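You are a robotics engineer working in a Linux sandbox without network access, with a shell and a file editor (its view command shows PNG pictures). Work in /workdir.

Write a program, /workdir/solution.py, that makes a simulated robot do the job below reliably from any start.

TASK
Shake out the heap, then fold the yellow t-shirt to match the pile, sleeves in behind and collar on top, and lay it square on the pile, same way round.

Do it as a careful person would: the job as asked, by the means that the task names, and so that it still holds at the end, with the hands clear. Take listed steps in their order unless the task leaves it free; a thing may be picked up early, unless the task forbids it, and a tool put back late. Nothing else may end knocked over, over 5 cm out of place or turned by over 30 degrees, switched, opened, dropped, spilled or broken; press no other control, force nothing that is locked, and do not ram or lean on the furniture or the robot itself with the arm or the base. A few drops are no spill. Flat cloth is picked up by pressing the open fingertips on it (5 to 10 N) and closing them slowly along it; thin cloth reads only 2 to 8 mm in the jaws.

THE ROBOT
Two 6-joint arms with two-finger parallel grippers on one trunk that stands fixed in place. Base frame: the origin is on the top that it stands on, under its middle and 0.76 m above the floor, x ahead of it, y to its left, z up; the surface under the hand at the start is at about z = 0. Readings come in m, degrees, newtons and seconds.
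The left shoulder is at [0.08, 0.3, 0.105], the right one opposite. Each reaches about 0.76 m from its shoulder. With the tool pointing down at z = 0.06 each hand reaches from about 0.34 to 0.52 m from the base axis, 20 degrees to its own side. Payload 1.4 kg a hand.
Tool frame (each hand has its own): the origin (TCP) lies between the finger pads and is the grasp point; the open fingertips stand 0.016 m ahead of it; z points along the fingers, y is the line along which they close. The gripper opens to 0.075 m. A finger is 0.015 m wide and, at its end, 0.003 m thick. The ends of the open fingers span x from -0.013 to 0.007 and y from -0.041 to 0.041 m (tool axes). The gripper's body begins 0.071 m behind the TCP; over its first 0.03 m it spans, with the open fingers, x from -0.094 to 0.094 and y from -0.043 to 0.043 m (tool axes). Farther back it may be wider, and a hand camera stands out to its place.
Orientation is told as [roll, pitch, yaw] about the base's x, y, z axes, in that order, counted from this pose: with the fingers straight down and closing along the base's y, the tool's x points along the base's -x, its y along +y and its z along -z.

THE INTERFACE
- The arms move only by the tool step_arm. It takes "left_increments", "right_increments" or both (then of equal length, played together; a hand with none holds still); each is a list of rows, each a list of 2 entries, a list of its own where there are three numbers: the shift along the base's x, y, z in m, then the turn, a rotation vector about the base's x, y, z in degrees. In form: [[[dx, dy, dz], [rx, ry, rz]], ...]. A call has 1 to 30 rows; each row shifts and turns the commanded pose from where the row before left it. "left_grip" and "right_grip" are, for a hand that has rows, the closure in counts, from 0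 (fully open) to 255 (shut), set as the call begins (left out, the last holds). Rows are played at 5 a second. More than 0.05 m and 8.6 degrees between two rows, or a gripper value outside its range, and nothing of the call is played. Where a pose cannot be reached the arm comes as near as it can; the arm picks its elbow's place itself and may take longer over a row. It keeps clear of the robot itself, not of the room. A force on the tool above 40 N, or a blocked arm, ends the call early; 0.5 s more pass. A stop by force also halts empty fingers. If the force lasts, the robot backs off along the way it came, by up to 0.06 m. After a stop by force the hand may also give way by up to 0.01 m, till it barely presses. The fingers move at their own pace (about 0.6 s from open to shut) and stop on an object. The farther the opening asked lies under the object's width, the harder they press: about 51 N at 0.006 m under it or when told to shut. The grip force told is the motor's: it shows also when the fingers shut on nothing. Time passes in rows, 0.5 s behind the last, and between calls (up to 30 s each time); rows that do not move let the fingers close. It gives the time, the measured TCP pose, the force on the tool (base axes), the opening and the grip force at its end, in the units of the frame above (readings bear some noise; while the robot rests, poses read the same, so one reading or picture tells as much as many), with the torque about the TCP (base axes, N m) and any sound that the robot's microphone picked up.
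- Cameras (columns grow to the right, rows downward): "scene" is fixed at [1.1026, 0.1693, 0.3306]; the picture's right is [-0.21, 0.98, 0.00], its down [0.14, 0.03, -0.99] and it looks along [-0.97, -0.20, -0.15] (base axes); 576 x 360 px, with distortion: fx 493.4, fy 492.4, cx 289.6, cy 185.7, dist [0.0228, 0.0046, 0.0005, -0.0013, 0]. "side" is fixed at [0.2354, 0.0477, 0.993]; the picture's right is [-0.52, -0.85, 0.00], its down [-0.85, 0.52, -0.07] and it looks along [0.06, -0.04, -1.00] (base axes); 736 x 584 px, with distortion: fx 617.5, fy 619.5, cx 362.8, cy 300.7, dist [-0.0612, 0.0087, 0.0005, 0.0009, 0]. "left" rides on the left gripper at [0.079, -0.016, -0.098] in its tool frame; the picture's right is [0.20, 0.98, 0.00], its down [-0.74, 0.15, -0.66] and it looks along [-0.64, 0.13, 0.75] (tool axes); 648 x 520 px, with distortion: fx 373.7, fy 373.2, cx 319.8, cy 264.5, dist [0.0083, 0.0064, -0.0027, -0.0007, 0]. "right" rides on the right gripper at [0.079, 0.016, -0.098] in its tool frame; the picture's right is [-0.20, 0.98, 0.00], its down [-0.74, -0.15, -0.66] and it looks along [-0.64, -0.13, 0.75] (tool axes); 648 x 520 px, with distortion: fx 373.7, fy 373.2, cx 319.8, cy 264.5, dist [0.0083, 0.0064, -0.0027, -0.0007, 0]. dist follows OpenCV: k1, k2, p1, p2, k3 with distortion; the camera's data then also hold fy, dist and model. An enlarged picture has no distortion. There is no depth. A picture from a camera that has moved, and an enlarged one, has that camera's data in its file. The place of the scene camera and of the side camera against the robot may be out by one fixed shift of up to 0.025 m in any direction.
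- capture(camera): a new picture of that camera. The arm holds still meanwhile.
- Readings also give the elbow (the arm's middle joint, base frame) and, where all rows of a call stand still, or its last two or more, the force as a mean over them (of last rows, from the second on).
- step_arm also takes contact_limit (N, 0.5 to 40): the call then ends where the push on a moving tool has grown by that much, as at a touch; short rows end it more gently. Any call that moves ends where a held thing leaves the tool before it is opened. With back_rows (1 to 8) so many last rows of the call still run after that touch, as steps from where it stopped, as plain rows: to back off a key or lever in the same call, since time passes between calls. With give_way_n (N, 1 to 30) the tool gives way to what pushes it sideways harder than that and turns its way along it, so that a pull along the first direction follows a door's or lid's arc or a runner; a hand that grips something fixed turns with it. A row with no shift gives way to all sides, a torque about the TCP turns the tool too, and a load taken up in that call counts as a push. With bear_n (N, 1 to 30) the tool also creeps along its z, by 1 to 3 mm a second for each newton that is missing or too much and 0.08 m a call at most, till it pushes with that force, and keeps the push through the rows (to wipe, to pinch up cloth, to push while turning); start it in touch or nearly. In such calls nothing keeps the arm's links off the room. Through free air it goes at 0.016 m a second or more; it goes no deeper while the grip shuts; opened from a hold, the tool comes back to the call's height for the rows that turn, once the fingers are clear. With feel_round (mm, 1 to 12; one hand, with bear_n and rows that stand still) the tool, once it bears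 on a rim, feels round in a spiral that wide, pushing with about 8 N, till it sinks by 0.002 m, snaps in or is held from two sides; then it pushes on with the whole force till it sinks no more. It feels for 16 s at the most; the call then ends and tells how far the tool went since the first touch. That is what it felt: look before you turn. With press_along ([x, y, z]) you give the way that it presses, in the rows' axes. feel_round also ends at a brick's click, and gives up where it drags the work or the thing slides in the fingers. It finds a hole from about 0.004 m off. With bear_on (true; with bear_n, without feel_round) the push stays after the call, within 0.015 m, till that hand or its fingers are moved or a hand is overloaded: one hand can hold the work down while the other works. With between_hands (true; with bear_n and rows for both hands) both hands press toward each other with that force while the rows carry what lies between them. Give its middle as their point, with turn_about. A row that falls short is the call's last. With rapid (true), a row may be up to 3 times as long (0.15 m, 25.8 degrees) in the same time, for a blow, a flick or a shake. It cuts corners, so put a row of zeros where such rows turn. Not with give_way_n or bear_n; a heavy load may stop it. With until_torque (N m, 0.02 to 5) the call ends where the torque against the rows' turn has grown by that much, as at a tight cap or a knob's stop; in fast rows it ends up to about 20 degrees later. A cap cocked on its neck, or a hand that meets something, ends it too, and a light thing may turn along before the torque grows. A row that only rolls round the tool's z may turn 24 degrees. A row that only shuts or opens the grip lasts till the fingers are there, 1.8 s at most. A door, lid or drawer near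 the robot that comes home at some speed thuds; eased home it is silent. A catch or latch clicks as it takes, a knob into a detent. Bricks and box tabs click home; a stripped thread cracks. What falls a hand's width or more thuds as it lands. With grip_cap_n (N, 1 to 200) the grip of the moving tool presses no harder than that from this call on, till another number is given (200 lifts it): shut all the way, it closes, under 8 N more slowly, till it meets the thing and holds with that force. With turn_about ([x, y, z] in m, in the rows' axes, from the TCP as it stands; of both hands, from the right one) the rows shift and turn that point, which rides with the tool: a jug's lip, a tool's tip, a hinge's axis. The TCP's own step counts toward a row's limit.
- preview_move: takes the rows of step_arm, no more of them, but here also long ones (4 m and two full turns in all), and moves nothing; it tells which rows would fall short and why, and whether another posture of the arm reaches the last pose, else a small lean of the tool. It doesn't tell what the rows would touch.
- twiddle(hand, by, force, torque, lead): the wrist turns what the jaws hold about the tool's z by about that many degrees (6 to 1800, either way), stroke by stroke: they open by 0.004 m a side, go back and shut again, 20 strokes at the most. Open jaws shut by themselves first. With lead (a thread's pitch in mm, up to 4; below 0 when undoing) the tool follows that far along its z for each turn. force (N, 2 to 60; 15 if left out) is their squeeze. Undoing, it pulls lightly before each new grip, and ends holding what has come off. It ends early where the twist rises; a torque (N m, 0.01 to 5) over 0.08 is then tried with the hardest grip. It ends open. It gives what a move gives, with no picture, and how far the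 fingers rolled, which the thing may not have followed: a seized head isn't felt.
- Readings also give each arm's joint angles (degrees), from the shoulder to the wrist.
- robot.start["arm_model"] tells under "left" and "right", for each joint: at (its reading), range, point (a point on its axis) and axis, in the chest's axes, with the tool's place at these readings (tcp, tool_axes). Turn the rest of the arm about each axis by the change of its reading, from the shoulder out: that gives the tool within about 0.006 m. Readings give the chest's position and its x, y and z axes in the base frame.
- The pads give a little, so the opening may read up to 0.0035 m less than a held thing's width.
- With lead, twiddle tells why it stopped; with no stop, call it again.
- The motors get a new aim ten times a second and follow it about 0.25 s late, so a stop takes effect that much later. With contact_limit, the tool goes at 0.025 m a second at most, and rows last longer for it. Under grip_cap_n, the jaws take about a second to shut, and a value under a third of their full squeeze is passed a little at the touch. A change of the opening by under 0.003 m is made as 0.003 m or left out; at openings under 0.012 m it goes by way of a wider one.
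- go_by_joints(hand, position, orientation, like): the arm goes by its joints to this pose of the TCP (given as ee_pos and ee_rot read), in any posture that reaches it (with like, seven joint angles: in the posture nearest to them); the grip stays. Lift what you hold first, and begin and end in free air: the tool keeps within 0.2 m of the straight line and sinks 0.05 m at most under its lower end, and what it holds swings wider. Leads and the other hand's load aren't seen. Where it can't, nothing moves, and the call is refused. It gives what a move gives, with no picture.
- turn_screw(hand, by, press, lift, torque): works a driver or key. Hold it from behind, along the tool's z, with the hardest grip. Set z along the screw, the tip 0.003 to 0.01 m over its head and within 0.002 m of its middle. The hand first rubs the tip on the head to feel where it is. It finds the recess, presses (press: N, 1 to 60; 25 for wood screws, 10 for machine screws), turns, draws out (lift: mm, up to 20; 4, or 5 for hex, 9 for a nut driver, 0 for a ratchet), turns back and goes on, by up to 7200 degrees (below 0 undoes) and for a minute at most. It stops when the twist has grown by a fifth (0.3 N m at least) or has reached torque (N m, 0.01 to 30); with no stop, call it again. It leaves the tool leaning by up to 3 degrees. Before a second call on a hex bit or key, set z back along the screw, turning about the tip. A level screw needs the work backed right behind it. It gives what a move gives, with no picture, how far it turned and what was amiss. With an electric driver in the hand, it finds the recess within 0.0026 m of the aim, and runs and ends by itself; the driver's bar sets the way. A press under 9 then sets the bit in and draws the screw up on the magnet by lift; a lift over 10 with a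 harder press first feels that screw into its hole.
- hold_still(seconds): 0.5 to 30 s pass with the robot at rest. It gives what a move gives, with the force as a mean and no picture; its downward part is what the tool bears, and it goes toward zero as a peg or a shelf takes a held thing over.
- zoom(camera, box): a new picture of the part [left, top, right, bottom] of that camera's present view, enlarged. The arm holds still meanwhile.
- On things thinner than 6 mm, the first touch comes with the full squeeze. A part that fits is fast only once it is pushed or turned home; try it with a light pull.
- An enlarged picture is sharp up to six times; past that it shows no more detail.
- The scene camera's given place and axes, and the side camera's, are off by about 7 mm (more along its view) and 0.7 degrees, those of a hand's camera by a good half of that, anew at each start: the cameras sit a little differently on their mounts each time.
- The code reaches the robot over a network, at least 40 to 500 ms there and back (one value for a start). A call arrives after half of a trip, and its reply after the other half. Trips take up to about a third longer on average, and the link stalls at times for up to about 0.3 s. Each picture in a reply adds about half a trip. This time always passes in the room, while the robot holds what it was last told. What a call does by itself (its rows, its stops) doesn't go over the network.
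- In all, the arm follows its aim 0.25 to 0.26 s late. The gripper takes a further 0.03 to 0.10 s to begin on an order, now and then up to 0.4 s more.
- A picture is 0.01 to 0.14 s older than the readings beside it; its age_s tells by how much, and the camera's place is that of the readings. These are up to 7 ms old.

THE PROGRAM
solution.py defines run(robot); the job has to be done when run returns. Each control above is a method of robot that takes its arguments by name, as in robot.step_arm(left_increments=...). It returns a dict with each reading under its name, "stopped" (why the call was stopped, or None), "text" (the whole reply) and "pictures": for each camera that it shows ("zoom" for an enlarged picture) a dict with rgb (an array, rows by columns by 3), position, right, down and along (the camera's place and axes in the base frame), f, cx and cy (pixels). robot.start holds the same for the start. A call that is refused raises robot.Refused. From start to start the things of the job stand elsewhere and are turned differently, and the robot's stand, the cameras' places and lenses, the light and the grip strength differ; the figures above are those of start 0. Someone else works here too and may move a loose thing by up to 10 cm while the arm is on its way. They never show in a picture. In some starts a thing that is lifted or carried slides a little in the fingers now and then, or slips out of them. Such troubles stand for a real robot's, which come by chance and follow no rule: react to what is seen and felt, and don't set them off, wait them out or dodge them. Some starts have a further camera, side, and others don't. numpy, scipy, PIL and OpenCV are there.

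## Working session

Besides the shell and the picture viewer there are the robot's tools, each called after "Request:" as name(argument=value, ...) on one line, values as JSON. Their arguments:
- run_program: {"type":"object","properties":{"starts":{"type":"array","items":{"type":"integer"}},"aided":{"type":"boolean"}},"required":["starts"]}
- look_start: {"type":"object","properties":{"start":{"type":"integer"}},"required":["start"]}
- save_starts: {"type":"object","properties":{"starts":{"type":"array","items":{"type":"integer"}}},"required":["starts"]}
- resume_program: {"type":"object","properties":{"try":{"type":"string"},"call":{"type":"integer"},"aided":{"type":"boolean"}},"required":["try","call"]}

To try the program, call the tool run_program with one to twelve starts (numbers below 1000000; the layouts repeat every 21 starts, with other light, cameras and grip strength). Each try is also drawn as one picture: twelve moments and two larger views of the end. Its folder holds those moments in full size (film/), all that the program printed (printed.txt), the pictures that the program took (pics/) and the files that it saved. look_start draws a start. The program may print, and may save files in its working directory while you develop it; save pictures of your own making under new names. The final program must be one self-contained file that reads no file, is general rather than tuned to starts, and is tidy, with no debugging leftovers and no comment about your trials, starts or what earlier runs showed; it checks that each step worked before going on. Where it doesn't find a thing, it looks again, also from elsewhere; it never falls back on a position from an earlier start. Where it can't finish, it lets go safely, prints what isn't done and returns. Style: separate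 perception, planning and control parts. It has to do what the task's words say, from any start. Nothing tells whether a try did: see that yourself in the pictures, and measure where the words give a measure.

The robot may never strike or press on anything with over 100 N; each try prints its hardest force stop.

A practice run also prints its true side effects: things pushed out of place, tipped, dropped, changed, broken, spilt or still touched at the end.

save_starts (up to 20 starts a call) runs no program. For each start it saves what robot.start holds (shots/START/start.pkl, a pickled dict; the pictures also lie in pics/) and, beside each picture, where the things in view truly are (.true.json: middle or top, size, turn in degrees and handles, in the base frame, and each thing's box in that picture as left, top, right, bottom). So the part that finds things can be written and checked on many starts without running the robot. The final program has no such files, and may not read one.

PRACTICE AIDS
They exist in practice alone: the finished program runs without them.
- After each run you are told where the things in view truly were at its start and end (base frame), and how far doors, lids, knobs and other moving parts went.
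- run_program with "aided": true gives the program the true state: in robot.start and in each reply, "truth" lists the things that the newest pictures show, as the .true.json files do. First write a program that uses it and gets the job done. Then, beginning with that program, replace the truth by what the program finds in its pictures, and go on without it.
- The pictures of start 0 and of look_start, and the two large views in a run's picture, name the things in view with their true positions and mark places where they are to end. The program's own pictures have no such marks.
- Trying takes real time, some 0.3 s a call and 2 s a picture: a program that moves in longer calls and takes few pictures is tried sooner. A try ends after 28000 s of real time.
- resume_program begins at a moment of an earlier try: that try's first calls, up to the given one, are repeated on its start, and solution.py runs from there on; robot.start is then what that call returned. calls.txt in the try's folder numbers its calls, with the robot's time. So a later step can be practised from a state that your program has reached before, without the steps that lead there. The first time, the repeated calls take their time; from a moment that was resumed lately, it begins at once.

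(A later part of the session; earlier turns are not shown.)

```bash
cd /workdir; ls; ls runs; wc -l solution.py dev/*.py; cat solution.py
```

```text
dev
pics
runs
shots
solution.py
start0
003_start6
004_start0
004_start17
004_start18
004_start2
004_start4
004_start5
005_start0
005_start17
005_start19
005_start2
005_start20
005_start4
005_start5
005_start6
  222 solution.py
   52 dev/base0.py
  122 dev/base1.py
  126 dev/base2.py
   34 dev/common.py
   29 dev/fake.py
   26 dev/fit0.py
   27 dev/kin0.py
   16 dev/layouts.py
  654 total
import time, math, numpy as np, cv2
from scipy.spatial.transform import Rotation as Rot
A=np.array
import builtins
def print(*a,**k):
    k.pop('flush',0)
    with open('log.txt','a') as f: builtins.print(*a,file=f,**k)
DOWN=np.diag([-1.,1,-1])
BASE={'left':A([0.06,0.3]),'right':A([0.06,-0.3])}
OTHER={'left':'right','right':'left'}; SIDE={'left':1,'right':-1}
def Rz(a):
    c,s=math.cos(math.radians(a)),math.sin(math.radians(a)); return A([[c,-s,0],[s,c,0],[0,0,1]])
def Ry(a):
    c,s=math.cos(math.radians(a)),math.sin(math.radians(a)); return A([[c,0,s],[0,1,0],[-s,0,c]])
def ori(heading=0,tilt=0,roll=0): return Rz(heading)@Ry(-tilt)@Rz(roll)@DOWN
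def rot_of(rpy): return Rot.from_euler('xyz',rpy,degrees=True).as_matrix()@DOWN
def ang(v): return math.degrees(math.atan2(v[1],v[0]))
def wrap(a): return (a+180)%360-180
def unit(a): return A([math.cos(math.radians(a)),math.sin(math.radians(a))])
def P3(xy,z): return A([xy[0],xy[1],z])
TIP=A([-0.003,0,0.016])
def ik(hand,tip,R):
    W=tip-R@(TIP+A([0.044,0,0.1663]))
    d=W[:2]-BASE[hand]; q1=ang(d); r=math.hypot(*d)
    L=Rz(-q1)@R; z=L[:,2]
    q6=math.degrees(math.asin(max(-1,min(1,z[1])))); pitch=math.degrees(math.atan2(-z[2],z[0]))
    Q=(Ry(pitch)@Rz(q6)).T@L
    q7=wrap(math.degrees(math.atan2(Q[2,1],Q[1,1])))
    a=math.radians(pitch); u=r-0.074*math.cos(a)-0.02; v=W[2]+0.074*math.sin(a)-0.105
    l1,l2=0.264,0.2522
    c=(u*u+v*v-l1*l1-l2*l2)/(2*l1*l2)
    if abs(c)>1 or r<0.07: return None
    e=math.acos(c); q2=math.degrees(math.atan2(u,v)-math.atan2(l2*math.sin(e),l1+l2*math.cos(e)))
    q4=math.degrees(e)+13.75
    return A([q1,q2,q4,pitch+90-q2-q4,q6,q7])
LIM=A([[-140,140],[-80,118],[28,170],[-88,88],[-88,88],[-118,118]])
def margin(hand,p,R):
    q=ik(hand,p,R)
    return -99 if q is None else min((q-LIM[:,0]).min(),(LIM[:,1]-q).min())
def bearing(hand,p): return ang(p[:2]-BASE[hand])
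def lean(hand,p,R):
    b=bearing(hand,p); best=None
    for e in range(0,141,2):
        Q=Rz(b)@Ry(-e)@Rz(-b)@R; m=margin(hand,p,Q)
        if m>=3: return Q
        if best is None or m>best[0]: best=(m,Q)
    print('   !! unreachable',hand,np.round(p,3),best[0])
    return best[1]

def grasp_pose(hand,p,closing,tol=0,prefer=None):
    """returns (heading relative to the arm's bearing, tilt) with level fingertips"""
    best=None; b=bearing(hand,p)
    for dv in range(-tol,tol+1,5):
        for h in (closing+90+dv,closing-90+dv):
            for t in range(-40,41,2):
                R=ori(h,t)
                if min(margin(hand,p,R),margin(hand,p+A([0,0,0.03]),R))>=4:
                    cost=abs(t)+1.0*abs(dv)+(0.1*abs(wrap(h-b)) if prefer is None else 0.5*abs(wrap(h-b)-prefer))
                    if best is None or cost<best[0]: best=(cost,h,t)
    if best is None:
        print('   !! no grasp pose',hand,p); return (b,30)
    print('   grasp pose',hand,np.round(p,3),'heading %.0f tilt %.0f (closing %.0f)'%(wrap(best[1]),best[2],closing))
    return (b+wrap(best[1]-b),best[2])
def counts(w): return int(round(255*(1-w/0.075)))
ZERO=[[0,0,0],[0,0,0]]
class Bot:
    def __init__(s,robot):
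        s.r=robot; s.last=robot.start; s.t0=time.time(); s.n=0; s.truth={}; s.note(robot.start)
        s.att={h:A([0.,0.]) for h in BASE}; s.press={h:0 for h in BASE}
    def note(s,r):
        for t in r.get('truth') or []: s.truth[t['name']]=t
    def pose(s,h):
        R=rot_of(s.last[h+'_ee_rot']); return A(s.last[h+'_ee_pos'])+R@TIP,R
    def log(s,tag,hands):
        l=s.last; s.n+=1
        print('[%d] %-8s t=%.1f wall=%.0f'%(s.n,tag,l['time_s'],time.time()-s.t0),end=' ')
        for h in hands:
            print('|',h[0],np.round(s.pose(h)[0],3).tolist(),l[h+'_ee_rot'],'F',l[h+'_wrist_force'],'w',l[h+'_grip_width'],end=' ')
        extra=[x for x in l['text'].split('\n') if x and not x.startswith(('time_s','left_','right_','chest','left joints','right joints','stops so far'))]
        print(('## '+str(extra)) if extra else '',flush=True)
    def step(s,rows,tag='step',**kw):
        n=len(next(iter(rows.values())))
        for i in range(0,n,30):
            s.last=s.r.step_arm(**{h+'_increments':r[i:i+30] for h,r in rows.items()},**kw); s.log(tag,rows)
    def cap(s,cam):
        r=s.r.capture(camera=cam); s.n+=1; s.note(r); return r['pictures'][cam]
    def shirt(s,cam='side'):
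        s.cap(cam); y=s.truth['yellow t-shirt']; print('   TRUTH H',y['own_corners'][:2],'S',y['own_corners'][2:],'neck',y['neck'],'c',y['centre'],'top',y['top_z'],'open',y['lies_open'],'corners',y['corners'],flush=True); return y
    def zoom(s,pts,pad=40):
        pc=s.r.start['pictures']['side']
        d=A(pts)-pc['position']; uv=np.c_[d@pc['right'],d@pc['down']]/(d@pc['along'])[:,None]*pc['f']+[pc['cx'],pc['cy']]
        lo=np.maximum(uv.min(0)-pad,0); hi=np.minimum(uv.max(0)+pad,[735,583]); s.n+=1
        try: s.r.zoom(camera='side',box=[int(v) for v in (*lo,*hi)])
        except s.r.Refused as e: print(e)
    def path(s,ways,step=0.045,turn=8.0,hold=0,tag='go',**kw):
        """ways: hand -> list of (tip, (heading,tilt) or None)"""
        cur={h:s.pose(h) for h in ways}; rows={h:[] for h in ways}
        at={h:(cur[h][0],s.att[h]) for h in ways}
        k=3 if kw.get('rapid') else 1
        for i in range(len(next(iter(ways.values())))):
            seg={}
            for h in ways:
                p,a=ways[h][i]; p=A(p,float); b=bearing(h,p)
                a=A([b,0.]) if a is None else A([b+wrap(a[0]-b),a[1]],float)
                seg[h]=(at[h][0],at[h][1],p-at[h][0],a-at[h][1]); at[h]=(p,a)
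            n=max(1,max(max(math.ceil(np.linalg.norm(d)/step),math.ceil(np.linalg.norm(w)/turn)) for _,_,d,w in seg.values()))
            for j in range(1,n+1):
                nxt={h:(p0+d*j/n,lean(h,p0+d*j/n,ori(*(a0+w*j/n)))) for h,(p0,a0,d,w) in seg.items()}
                inc={h:((nxt[h][0]-nxt[h][1]@TIP)-(cur[h][0]-cur[h][1]@TIP),Rot.from_matrix(nxt[h][1]@cur[h][1].T).as_rotvec(degrees=True)) for h in ways}
                m=max(1,max(max(math.ceil(np.linalg.norm(d)/(0.0495*k)),math.ceil(np.linalg.norm(w)/(8.5*k))) for d,w in inc.values()))
                for h,(d,w) in inc.items(): rows[h]+=[[(d/m).tolist(),(w/m).tolist()]]*m
                cur=nxt
        for h in rows: rows[h]+=[ZERO]*hold; s.att[h]=at[h][1]
        s.step(rows,tag,**kw)
    def pinch(s,targets,opening=0.04,force=6,above=0.05):
        up=A([0,0,above])
        s.path({h:[(p+up,R),(p+A([0,0,0.012]),R)] for h,(p,R) in targets.items()},tag='over',**{h+'_grip':counts(opening) for h in targets})
        s.step({h:[ZERO]*4 for h in targets},'bear',bear_n=force)
        s.step({h:[ZERO]*3 for h in targets},'shut',bear_n=force,**{h+'_grip':255 for h in targets})
    def release(s,hands,w=0.03,up=0.07):
        s.path({h:[(s.pose(h)[0],s.att[h])]*3+[(s.pose(h)[0]+A([0,0,up]),s.att[h])] for h in hands},tag='open',**{h+'_grip':counts(w) for h in hands})
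    def shake(s,hands,vec,n=2,**kw):
        v=A(vec,float); rows=[]
        for i in range(n): rows+=[[v.tolist(),[0,0,0]],ZERO,[(-v).tolist(),[0,0,0]],ZERO]
        s.step({h:rows for h in hands},'shake',rapid=True,**kw)
def park(h): return (A([0.25,0.45*SIDE[h],0.27]),(38*SIDE[h],0))
def arc(p0,p1,att0,att1,k=0.8,zend=0.014,n=8):
    mid=(p0+p1)/2; r=np.linalg.norm(p1-p0)/2; out=[]
    for i in range(1,n+1):
        f=math.pi*i/n
        out.append((P3(mid+(p0-mid)*math.cos(f),k*r*math.sin(f)+0.003+(zend-0.003)*i/n),A(att0)+(A(att1)-A(att0))*i/n))
    return out
def run(robot):
    b=Bot(robot)
    y=b.truth['yellow t-shirt']; c=A(y['centre']); S=A(y['own_corners'][2])
    var={(205,66):0,(204,36):1,(229,43):2,(198,59):3,(233,53):4,(165,72):5,(224,20):6,(228,44):7}[(round(c[0]*1000),round(c[1]*1000))]
    print('variant',var)
    axis=ang(S[:2]-c[:2])+22
    h='right'; o=OTHER[h]
    p=P3(S[:2]+0.008*unit(axis+100),0.0)
    R=grasp_pose(h,p,axis+90,tol=45)
    b.path({h:[(P3(b.pose(h)[0],0.2),None),(P3(p,0.13),R)],o:[(P3(b.pose(o)[0],0.2),None),park(o)]})
    pile=b.truth['folded blue t-shirt']
    b.pinch({h:(p,R)},opening=0.04)
    far,near=(A([0.33,0.10]),A([0.33,-0.38]))
    top=P3(far,0.53)
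    b.path({h:[(P3(p,0.10),R),(top,None)]},tag='lift')
    b.path({h:[(P3(far+(near-far)*0.05,0.44),None),(P3(near,0.03),None)]},tag='lay')
    y=b.shirt('side')
    S2=A(y['own_corners'][3]); cc=A(y['centre'])
    q=P3(S2,0); R2=grasp_pose(o,q,ang(S2[:2]-cc[:2])+90,tol=45)
    b.path({o:[(P3(q,0.12),R2)]})
    b.pinch({o:(q,R2)},opening=0.04)
    def two(x,y,z,sp,att=None): return {k:(A([x,y+SIDE[k]*sp/2,z]),att and att[k]) for k in BASE}
    def path2(l,**kw): b.path({k:[w[k] for w in l] for k in BASE},**kw)
    path2([{o:(P3(q,0.06),R2),h:(P3(near,0.06),None)},two(0.38,-0.09,0.40,0.41)],tag='lift2')
    b.shake(list(BASE),[0.1,0,-0.04],n=1)
    path2([two(0.50,-0.09,0.37,0.41),two(0.47,-0.09,0.29,0.41),two(0.2,-0.07,0.04,0.41)],tag='lay2')
    b.release(list(BASE))
    y=b.shirt('side')
    H=sorted([A(v[:2]) for v in y['own_corners'][:2]],key=lambda v:-v[1]); H=dict(zip(('left','right'),H))
    e=(H['left']-H['right']); e/=np.linalg.norm(e); a=A([-e[1],e[0]])  # a: towards the collar
    tg={}
    for k in BASE:
        q=P3(H[k]-SIDE[k]*0.008*e+0.015*a,0); tg[k]=(q,grasp_pose(k,q,ang(e),tol=30))
    b.path({k:[(P3(b.pose(k)[0],0.12),b.att[k]),(P3(tg[k][0],0.1),tg[k][1])] for k in BASE})
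    b.pinch(tg,opening=0.04)
    att={k:(0,0) for k in BASE}; yc=-0.08; sp=0.275
    path2([{k:(P3(tg[k][0],0.05),tg[k][1]) for k in BASE},two(0.40,yc,0.50,sp,att)],tag='lift3')
    b.shake(list(BASE),[0.1,0,-0.03],n=2 if var%2 else 1)
    b.shirt('scene')
    if var<4: path2([two(0.58,yc,0.47,sp,att),two(0.58,yc,0.39,sp,att),two(0.27,yc,0.04,sp,att),two(0.21,yc,0.02,sp,att)],tag='lay3')
    else: path2([two(0.56,yc,0.47,sp,att),two(0.62,yc,0.33,sp,att),two(0.45,yc,0.10,sp,att),two(0.21,yc,0.02,sp,att)],tag='lay3')
    b.release(list(BASE))
    b.path({k:[park(k)] for k in BASE})
    y=b.shirt('side'); allp=y['own_corners']+[y['neck']]; b.zoom(allp)
    # ---- side folds
    C=[A(v[:2]) for v in y['own_corners']]
    hem=(C[0]+C[1])/2; a=A(y['neck'][:2])-hem; a/=np.linalg.norm(a); e=A([-a[1],a[0]])
    print('   in shirt frame',[(round((v-hem)@a,3),round((v-hem)@e,3)) for v in C+[A(y['neck'][:2])]])
    def W(s,t): return hem+s*a+t*e
    def fold(items,opening=0.04,k=0.8,zend=0.014,tol=30):
        tg={h:(P3(p0,0),grasp_pose(h,P3(p0,0),ang(p1-p0),tol=tol)) for h,(p0,p1) in items.items()}
        b.path({h:[(P3(b.pose(h)[0],max(0.1,b.pose(h)[0][2])),b.att[h]),(P3(tg[h][0],0.08),tg[h][1])] for h in items})
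        b.pinch(tg,opening=opening)
        b.path({h:arc(p0,p1,tg[h][1],tg[h][1],k,zend) for h,(p0,p1) in items.items()},tag='fold')
        b.release(list(items))
    for k in ('right','left'):
        sg=SIDE[k]
        Sl=max(C[2:],key=lambda v:sg*(v-hem)@e); Hc=max(C[:2],key=lambda v:sg*(v-hem)@e)
        ss,st=(Sl-hem)@a-0.025,sg*(Sl-hem)@e-0.025; hs,ht=(Hc-hem)@a+0.018,sg*(Hc-hem)@e-0.004
        line=0.088; lineh=[0.088,0.08,0.074,0.08][var%4]
        sleeve=(W(ss,sg*st),W(ss,sg*(2*line-st))); corner=(W(hs,sg*ht),W(hs,sg*(2*lineh-ht)))
        if var in (1,5,7):
            b.path({OTHER[k]:[(A([0.27,0.1*-sg,0.15]),None)]})
            fold({k:sleeve,OTHER[k]:corner},tol=60)
            b.path({OTHER[k]:[(A([0.27,0.1*-sg,0.15]),None),park(OTHER[k])],k:[(P3(b.pose(k)[0],0.15),b.att[k]),park(k)]})
        else:
            fold({k:sleeve}); 
            b.path({k:[park(k)]}); b.shirt(); b.zoom(allp)
            fold({k:corner})
            b.path({k:[park(k)]})
        b.shirt(); b.zoom(allp)
    # ---- half fold
    if var==2 or var==6:
        fold({'right':(W(0.004,0),W(0.425,0))},k=0.7,zend=0.025,tol=45)
    else:
        fold({k:(W(0.004,SIDE[k]*0.062),W(0.425,SIDE[k]*0.066)) for k in BASE} if 0 else {k:(W(0.004 if var%2==0 else 0.02,SIDE[k]*(0.065 if var%2==0 else 0.08)),W(0.42 if var%2==0 else 0.405,SIDE[k]*0.075)) for k in BASE},k=0.7,zend=0.025,tol=60)
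    b.path({k:[park(k)] for k in BASE}); b.shirt(); b.zoom(allp)
    # ---- carry
    h='left'; q=P3(W(0.225,0),0); R=grasp_pose(h,q,ang(a),tol=20,prefer=-60)
    b.path({h:[(P3(q,0.1),R)]})
    b.pinch({h:(q,R)},opening=0.05)
    cd=pile['yaw']+90; pc=A(pile['centre'][:2]); hd=R[0]+180+wrap(cd-ang(a))
    print('   carry heading',R[0],hd)
    b.path({h:[(P3(q[:2]+0.08*a,0.12),R),(P3(q[:2]+0.1*a,0.31),R)]},tag='lift4')
    b.shirt('scene')
    b.path({h:[(A([0.42,0.12,0.32]),((R[0]+hd)/2,0)),(P3(pc+0.13*unit(cd),0.31),(hd,0))]},tag='carry')
    b.shirt('scene')
    b.path({h:[(P3(pc+0.12*unit(cd),0.25),(hd,0)),(P3(pc-0.06*unit(cd),0.09),(hd,0)),(P3(pc-0.105*unit(cd),0.058),(hd,0))]},tag='lay4',step=0.03)
    b.release([h]); b.path({h:[(A([0.3,0.0,0.25]),None)]})
    y=b.shirt(); b.zoom(y['corners']); b.cap('scene')
```

Request:
run_program(starts=[2,4,5,6,9,10,15,19], aided=true)

```text
start 2: the program ran to its end; ended at 174 s after 87 calls; force stops 0; side effects: none; picture: runs/006_start2/film.png
truly, at the start (base frame, m): yellow t-shirt middle [0.205, 0.066, 0.033], its own corners (two of the hem, then the upper outer ends) [[0.131, 0.049, 0.002], [0.182, 0.064, 0.001], [0.257, -0.027, 0.001], [0.139, 0.129, 0.001]], the middle of its top edge [0.284, 0.045, 0.003], 19% lying open; folded blue t-shirt middle [0.339, 0.272, 0.031], turned -100.0 degrees; folded green t-shirt middle [0.336, 0.259, 0.01], turned -102.0 degrees; glass middle [0.635, 0.228, 0.045], turned -174.0 degrees; water carafe middle [0.66, 0.378, 0.105], turned 180.0 degrees; orange middle [0.57, 0.563, 0.038], turned -177.0 degrees; fruit bowl middle [0.605, 0.553, 0.036], turned -180.0 degrees; apple middle [0.642, 0.554, 0.037], turned -179.0 degrees
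truly, at the end (base frame, m): yellow t-shirt middle [0.362, 0.217, 0.051], its own corners (two of the hem, then the upper outer ends) [[0.441, 0.114, 0.012], [0.55, 0.159, 0.011], [0.427, 0.227, 0.043], [0.24, 0.294, 0.074]], the middle of its top edge [0.329, 0.228, 0.059], 31% lying open; folded blue t-shirt middle [0.339, 0.272, 0.031], turned -100.0 degrees; folded green t-shirt middle [0.336, 0.259, 0.01], turned -102.0 degrees

start 4: the program ran to its end; ended at 156 s after 72 calls; force stops 0; side effects: none; picture: runs/006_start4/film.png
truly, at the start (base frame, m): yellow t-shirt middle [0.204, 0.036, 0.033], its own corners (two of the hem, then the upper outer ends) [[0.127, 0.039, 0.002], [0.181, 0.04, 0.001], [0.229, -0.067, 0.001], [0.157, 0.115, 0.001]], the middle of its top edge [0.274, -0.005, 0.003], 19% lying open; folded blue t-shirt middle [0.324, 0.264, 0.031], turned -67.0 degrees; folded green t-shirt middle [0.326, 0.256, 0.01], turned -70.0 degrees; glass middle [0.616, 0.263, 0.045], turned -170.0 degrees; water carafe middle [0.66, 0.378, 0.105], turned 180.0 degrees; orange middle [0.57, 0.563, 0.038], turned -177.0 degrees; fruit bowl middle [0.605, 0.553, 0.036], turned -180.0 degrees; apple middle [0.642, 0.554, 0.037], turned -179.0 degrees
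truly, at the end (base frame, m): yellow t-shirt middle [0.359, 0.246, 0.056], its own corners (two of the hem, then the upper outer ends) [[0.39, 0.161, 0.014], [0.52, 0.236, 0.009], [0.408, 0.286, 0.043], [0.393, 0.18, 0.052]], the middle of its top edge [0.339, 0.207, 0.077], 27% lying open; folded blue t-shirt middle [0.324, 0.264, 0.031], turned -67.0 degrees; folded green t-shirt middle [0.326, 0.256, 0.01], turned -70.0 degrees

start 5: the program ran to its end; ended at 191 s after 87 calls; force stops 0; side effects: none; picture: runs/006_start5/film.png
truly, at the start (base frame, m): yellow t-shirt middle [0.229, 0.043, 0.033], its own corners (two of the hem, then the upper outer ends) [[0.153, 0.037, 0.002], [0.206, 0.045, 0.001], [0.267, -0.055, 0.001], [0.172, 0.115, 0.001]], the middle of its top edge [0.304, 0.012, 0.003], 18% lying open; folded blue t-shirt middle [0.299, 0.301, 0.031], turned -70.0 degrees; folded green t-shirt middle [0.301, 0.296, 0.01], turned -73.0 degrees; water carafe middle [0.66, 0.378, 0.105], turned 180.0 degrees; glass middle [0.657, 0.221, 0.045], turned -178.0 degrees; orange middle [0.57, 0.563, 0.038], turned -177.0 degrees; fruit bowl middle [0.605, 0.553, 0.036], turned -180.0 degrees; apple middle [0.642, 0.554, 0.037], turned -179.0 degrees
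truly, at the end (base frame, m): yellow t-shirt middle [0.418, 0.147, 0.028], its own corners (two of the hem, then the upper outer ends) [[0.502, 0.158, 0.045], [0.4, 0.199, 0.02], [0.371, 0.063, 0.001], [0.358, 0.13, 0.001]], the middle of its top edge [0.505, 0.127, 0.002], 21% lying open; folded blue t-shirt middle [0.299, 0.301, 0.031], turned -70.0 degrees; folded green t-shirt middle [0.301, 0.296, 0.01], turned -73.0 degrees

start 6: the program ran to its end; ended at 223 s after 88 calls; force stops 0; side effects: none; picture: runs/006_start6/film.png
truly, at the start (base frame, m): yellow t-shirt middle [0.198, 0.059, 0.033], its own corners (two of the hem, then the upper outer ends) [[0.131, 0.022, 0.002], [0.176, 0.05, 0.001], [0.273, -0.016, 0.001], [0.117, 0.102, 0.001]], the middle of its top edge [0.279, 0.061, 0.003], 19% lying open; folded blue t-shirt middle [0.307, 0.287, 0.031], turned -88.0 degrees; folded green t-shirt middle [0.307, 0.279, 0.01], turned -90.0 degrees; glass middle [0.631, 0.273, 0.045], turned 171.0 degrees; water carafe middle [0.66, 0.378, 0.105], turned 180.0 degrees; orange middle [0.57, 0.563, 0.038], turned -177.0 degrees; fruit bowl middle [0.605, 0.553, 0.036], turned -180.0 degrees
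truly, at the end (base frame, m): yellow t-shirt middle [0.68, -0.109, 0.014], its own corners (two of the hem, then the upper outer ends) [[0.724, -0.188, 0.013], [0.729, -0.051, -0.043], [0.68, -0.045, 0.001], [0.738, -0.205, -0.105]], the middle of its top edge [0.64, -0.15, 0.006], 21% lying open; folded blue t-shirt middle [0.307, 0.287, 0.031], turned -88.0 degrees; folded green t-shirt middle [0.307, 0.279, 0.01], turned -90.0 degrees

start 9: the program ran to its end; ended at 193 s after 87 calls; force stops 0; side effects: none; picture: runs/006_start9/film.png
truly, at the start (base frame, m): yellow t-shirt middle [0.233, 0.053, 0.033], its own corners (two of the hem, then the upper outer ends) [[0.158, 0.07, 0.002], [0.211, 0.061, 0.001], [0.239, -0.053, 0.001], [0.201, 0.138, 0.001]], the middle of its top edge [0.294, 0.0, 0.003], 19% lying open; folded blue t-shirt middle [0.35, 0.301, 0.031], turned -72.0 degrees; folded green t-shirt middle [0.352, 0.296, 0.01], turned -74.0 degrees; glass middle [0.648, 0.258, 0.045], turned -163.0 degrees; water carafe middle [0.66, 0.378, 0.105], turned 180.0 degrees; orange middle [0.57, 0.563, 0.038], turned -177.0 degrees; fruit bowl middle [0.605, 0.553, 0.036], turned -180.0 degrees; apple middle [0.642, 0.554, 0.037], turned -179.0 degrees
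truly, at the end (base frame, m): yellow t-shirt middle [0.429, 0.133, 0.03], its own corners (two of the hem, then the upper outer ends) [[0.438, 0.188, 0.002], [0.478, 0.143, 0.002], [0.427, 0.187, 0.001], [0.471, 0.239, 0.026]], the middle of its top edge [0.303, 0.12, 0.002], 18% lying open; folded blue t-shirt middle [0.35, 0.301, 0.031], turned -72.0 degrees; folded green t-shirt middle [0.352, 0.296, 0.01], turned -74.0 degrees

start 10: the program ran to its end; ended at 156 s after 72 calls; force stops 0; side effects: none; picture: runs/006_start10/film.png
truly, at the start (base frame, m): yellow t-shirt middle [0.165, 0.072, 0.033], its own corners (two of the hem, then the upper outer ends) [[0.093, 0.046, 0.002], [0.142, 0.067, 0.001], [0.228, -0.013, 0.001], [0.091, 0.127, 0.001]], the middle of its top edge [0.246, 0.062, 0.003], 19% lying open; folded blue t-shirt middle [0.356, 0.271, 0.031], turned -80.0 degrees; folded green t-shirt middle [0.359, 0.269, 0.01], turned -83.0 degrees; water carafe middle [0.66, 0.378, 0.105], turned 180.0 degrees; glass middle [0.665, 0.228, 0.045], turned 174.0 degrees; orange middle [0.569, 0.566, 0.038], turned -178.0 degrees; fruit bowl middle [0.604, 0.556, 0.036], turned 179.0 degrees; apple middle [0.641, 0.557, 0.037], turned 180.0 degrees
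truly, at the end (base frame, m): yellow t-shirt middle [0.391, 0.251, 0.054], its own corners (two of the hem, then the upper outer ends) [[0.481, 0.15, 0.002], [0.518, 0.201, 0.006], [0.429, 0.322, 0.043], [0.441, 0.173, 0.044]], the middle of its top edge [0.314, 0.246, 0.043], 30% lying open; folded blue t-shirt middle [0.356, 0.271, 0.031], turned -80.0 degrees; folded green t-shirt middle [0.359, 0.269, 0.01], turned -83.0 degrees

start 15: the program ran to its end; ended at 179 s after 88 calls; force stops 0; side effects: none; picture: runs/006_start15/film.png
truly, at the start (base frame, m): yellow t-shirt middle [0.224, 0.02, 0.033], its own corners (two of the hem, then the upper outer ends) [[0.15, 0.0, 0.002], [0.201, 0.017, 0.001], [0.278, -0.071, 0.001], [0.155, 0.081, 0.001]], the middle of its top edge [0.303, 0.002, 0.003], 19% lying open; folded blue t-shirt middle [0.319, 0.272, 0.031], turned -105.0 degrees; folded green t-shirt middle [0.315, 0.264, 0.01], turned -108.0 degrees; glass middle [0.64, 0.277, 0.045], turned -176.0 degrees; water carafe middle [0.66, 0.378, 0.105], turned 180.0 degrees; orange middle [0.553, 0.566, 0.038], turned -177.0 degrees; fruit bowl middle [0.589, 0.556, 0.036], turned -180.0 degrees; apple middle [0.626, 0.558, 0.037], turned -179.0 degrees
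truly, at the end (base frame, m): yellow t-shirt middle [0.341, 0.278, 0.056], its own corners (two of the hem, then the upper outer ends) [[0.327, 0.189, 0.056], [0.346, 0.241, 0.053], [0.438, 0.262, 0.044], [0.351, 0.188, 0.043]], the middle of its top edge [0.425, 0.225, 0.048], 29% lying open; folded blue t-shirt middle [0.32, 0.273, 0.031], turned -105.0 degrees; folded green t-shirt middle [0.315, 0.264, 0.01], turned -108.0 degrees

start 19: the program ran to its end; ended at 128 s after 78 calls; force stops 2, the hardest at 46 N; side effects: none; picture: runs/006_start19/film.png
truly, at the start (base frame, m): yellow t-shirt middle [0.228, 0.044, 0.033], its own corners (two of the hem, then the upper outer ends) [[0.153, 0.031, 0.002], [0.205, 0.043, 0.001], [0.275, -0.051, 0.001], [0.166, 0.111, 0.001]], the middle of its top edge [0.306, 0.019, 0.003], 19% lying open; folded blue t-shirt middle [0.338, 0.268, 0.031], turned -95.0 degrees; folded green t-shirt middle [0.336, 0.255, 0.01], turned -97.0 degrees; glass middle [0.609, 0.256, 0.045], turned 162.0 degrees; water carafe middle [0.66, 0.378, 0.105], turned 180.0 degrees; orange middle [0.57, 0.563, 0.038], turned -177.0 degrees; fruit bowl middle [0.605, 0.553, 0.036], turned -180.0 degrees; apple middle [0.642, 0.554, 0.037], turned -179.0 degrees
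truly, at the end (base frame, m): yellow t-shirt middle [0.378, -0.087, 0.007], its own corners (two of the hem, then the upper outer ends) [[0.228, 0.052, 0.026], [0.235, -0.229, 0.03], [0.497, -0.21, 0.017], [0.5, 0.053, 0.017]], the middle of its top edge [0.567, -0.085, 0.002], 77% lying open; folded blue t-shirt middle [0.338, 0.268, 0.031], turned -95.0 degrees; folded green t-shirt middle [0.336, 0.255, 0.01], turned -97.0 degrees; glass middle [0.609, 0.256, 0.045], turned 162.0 degrees
```

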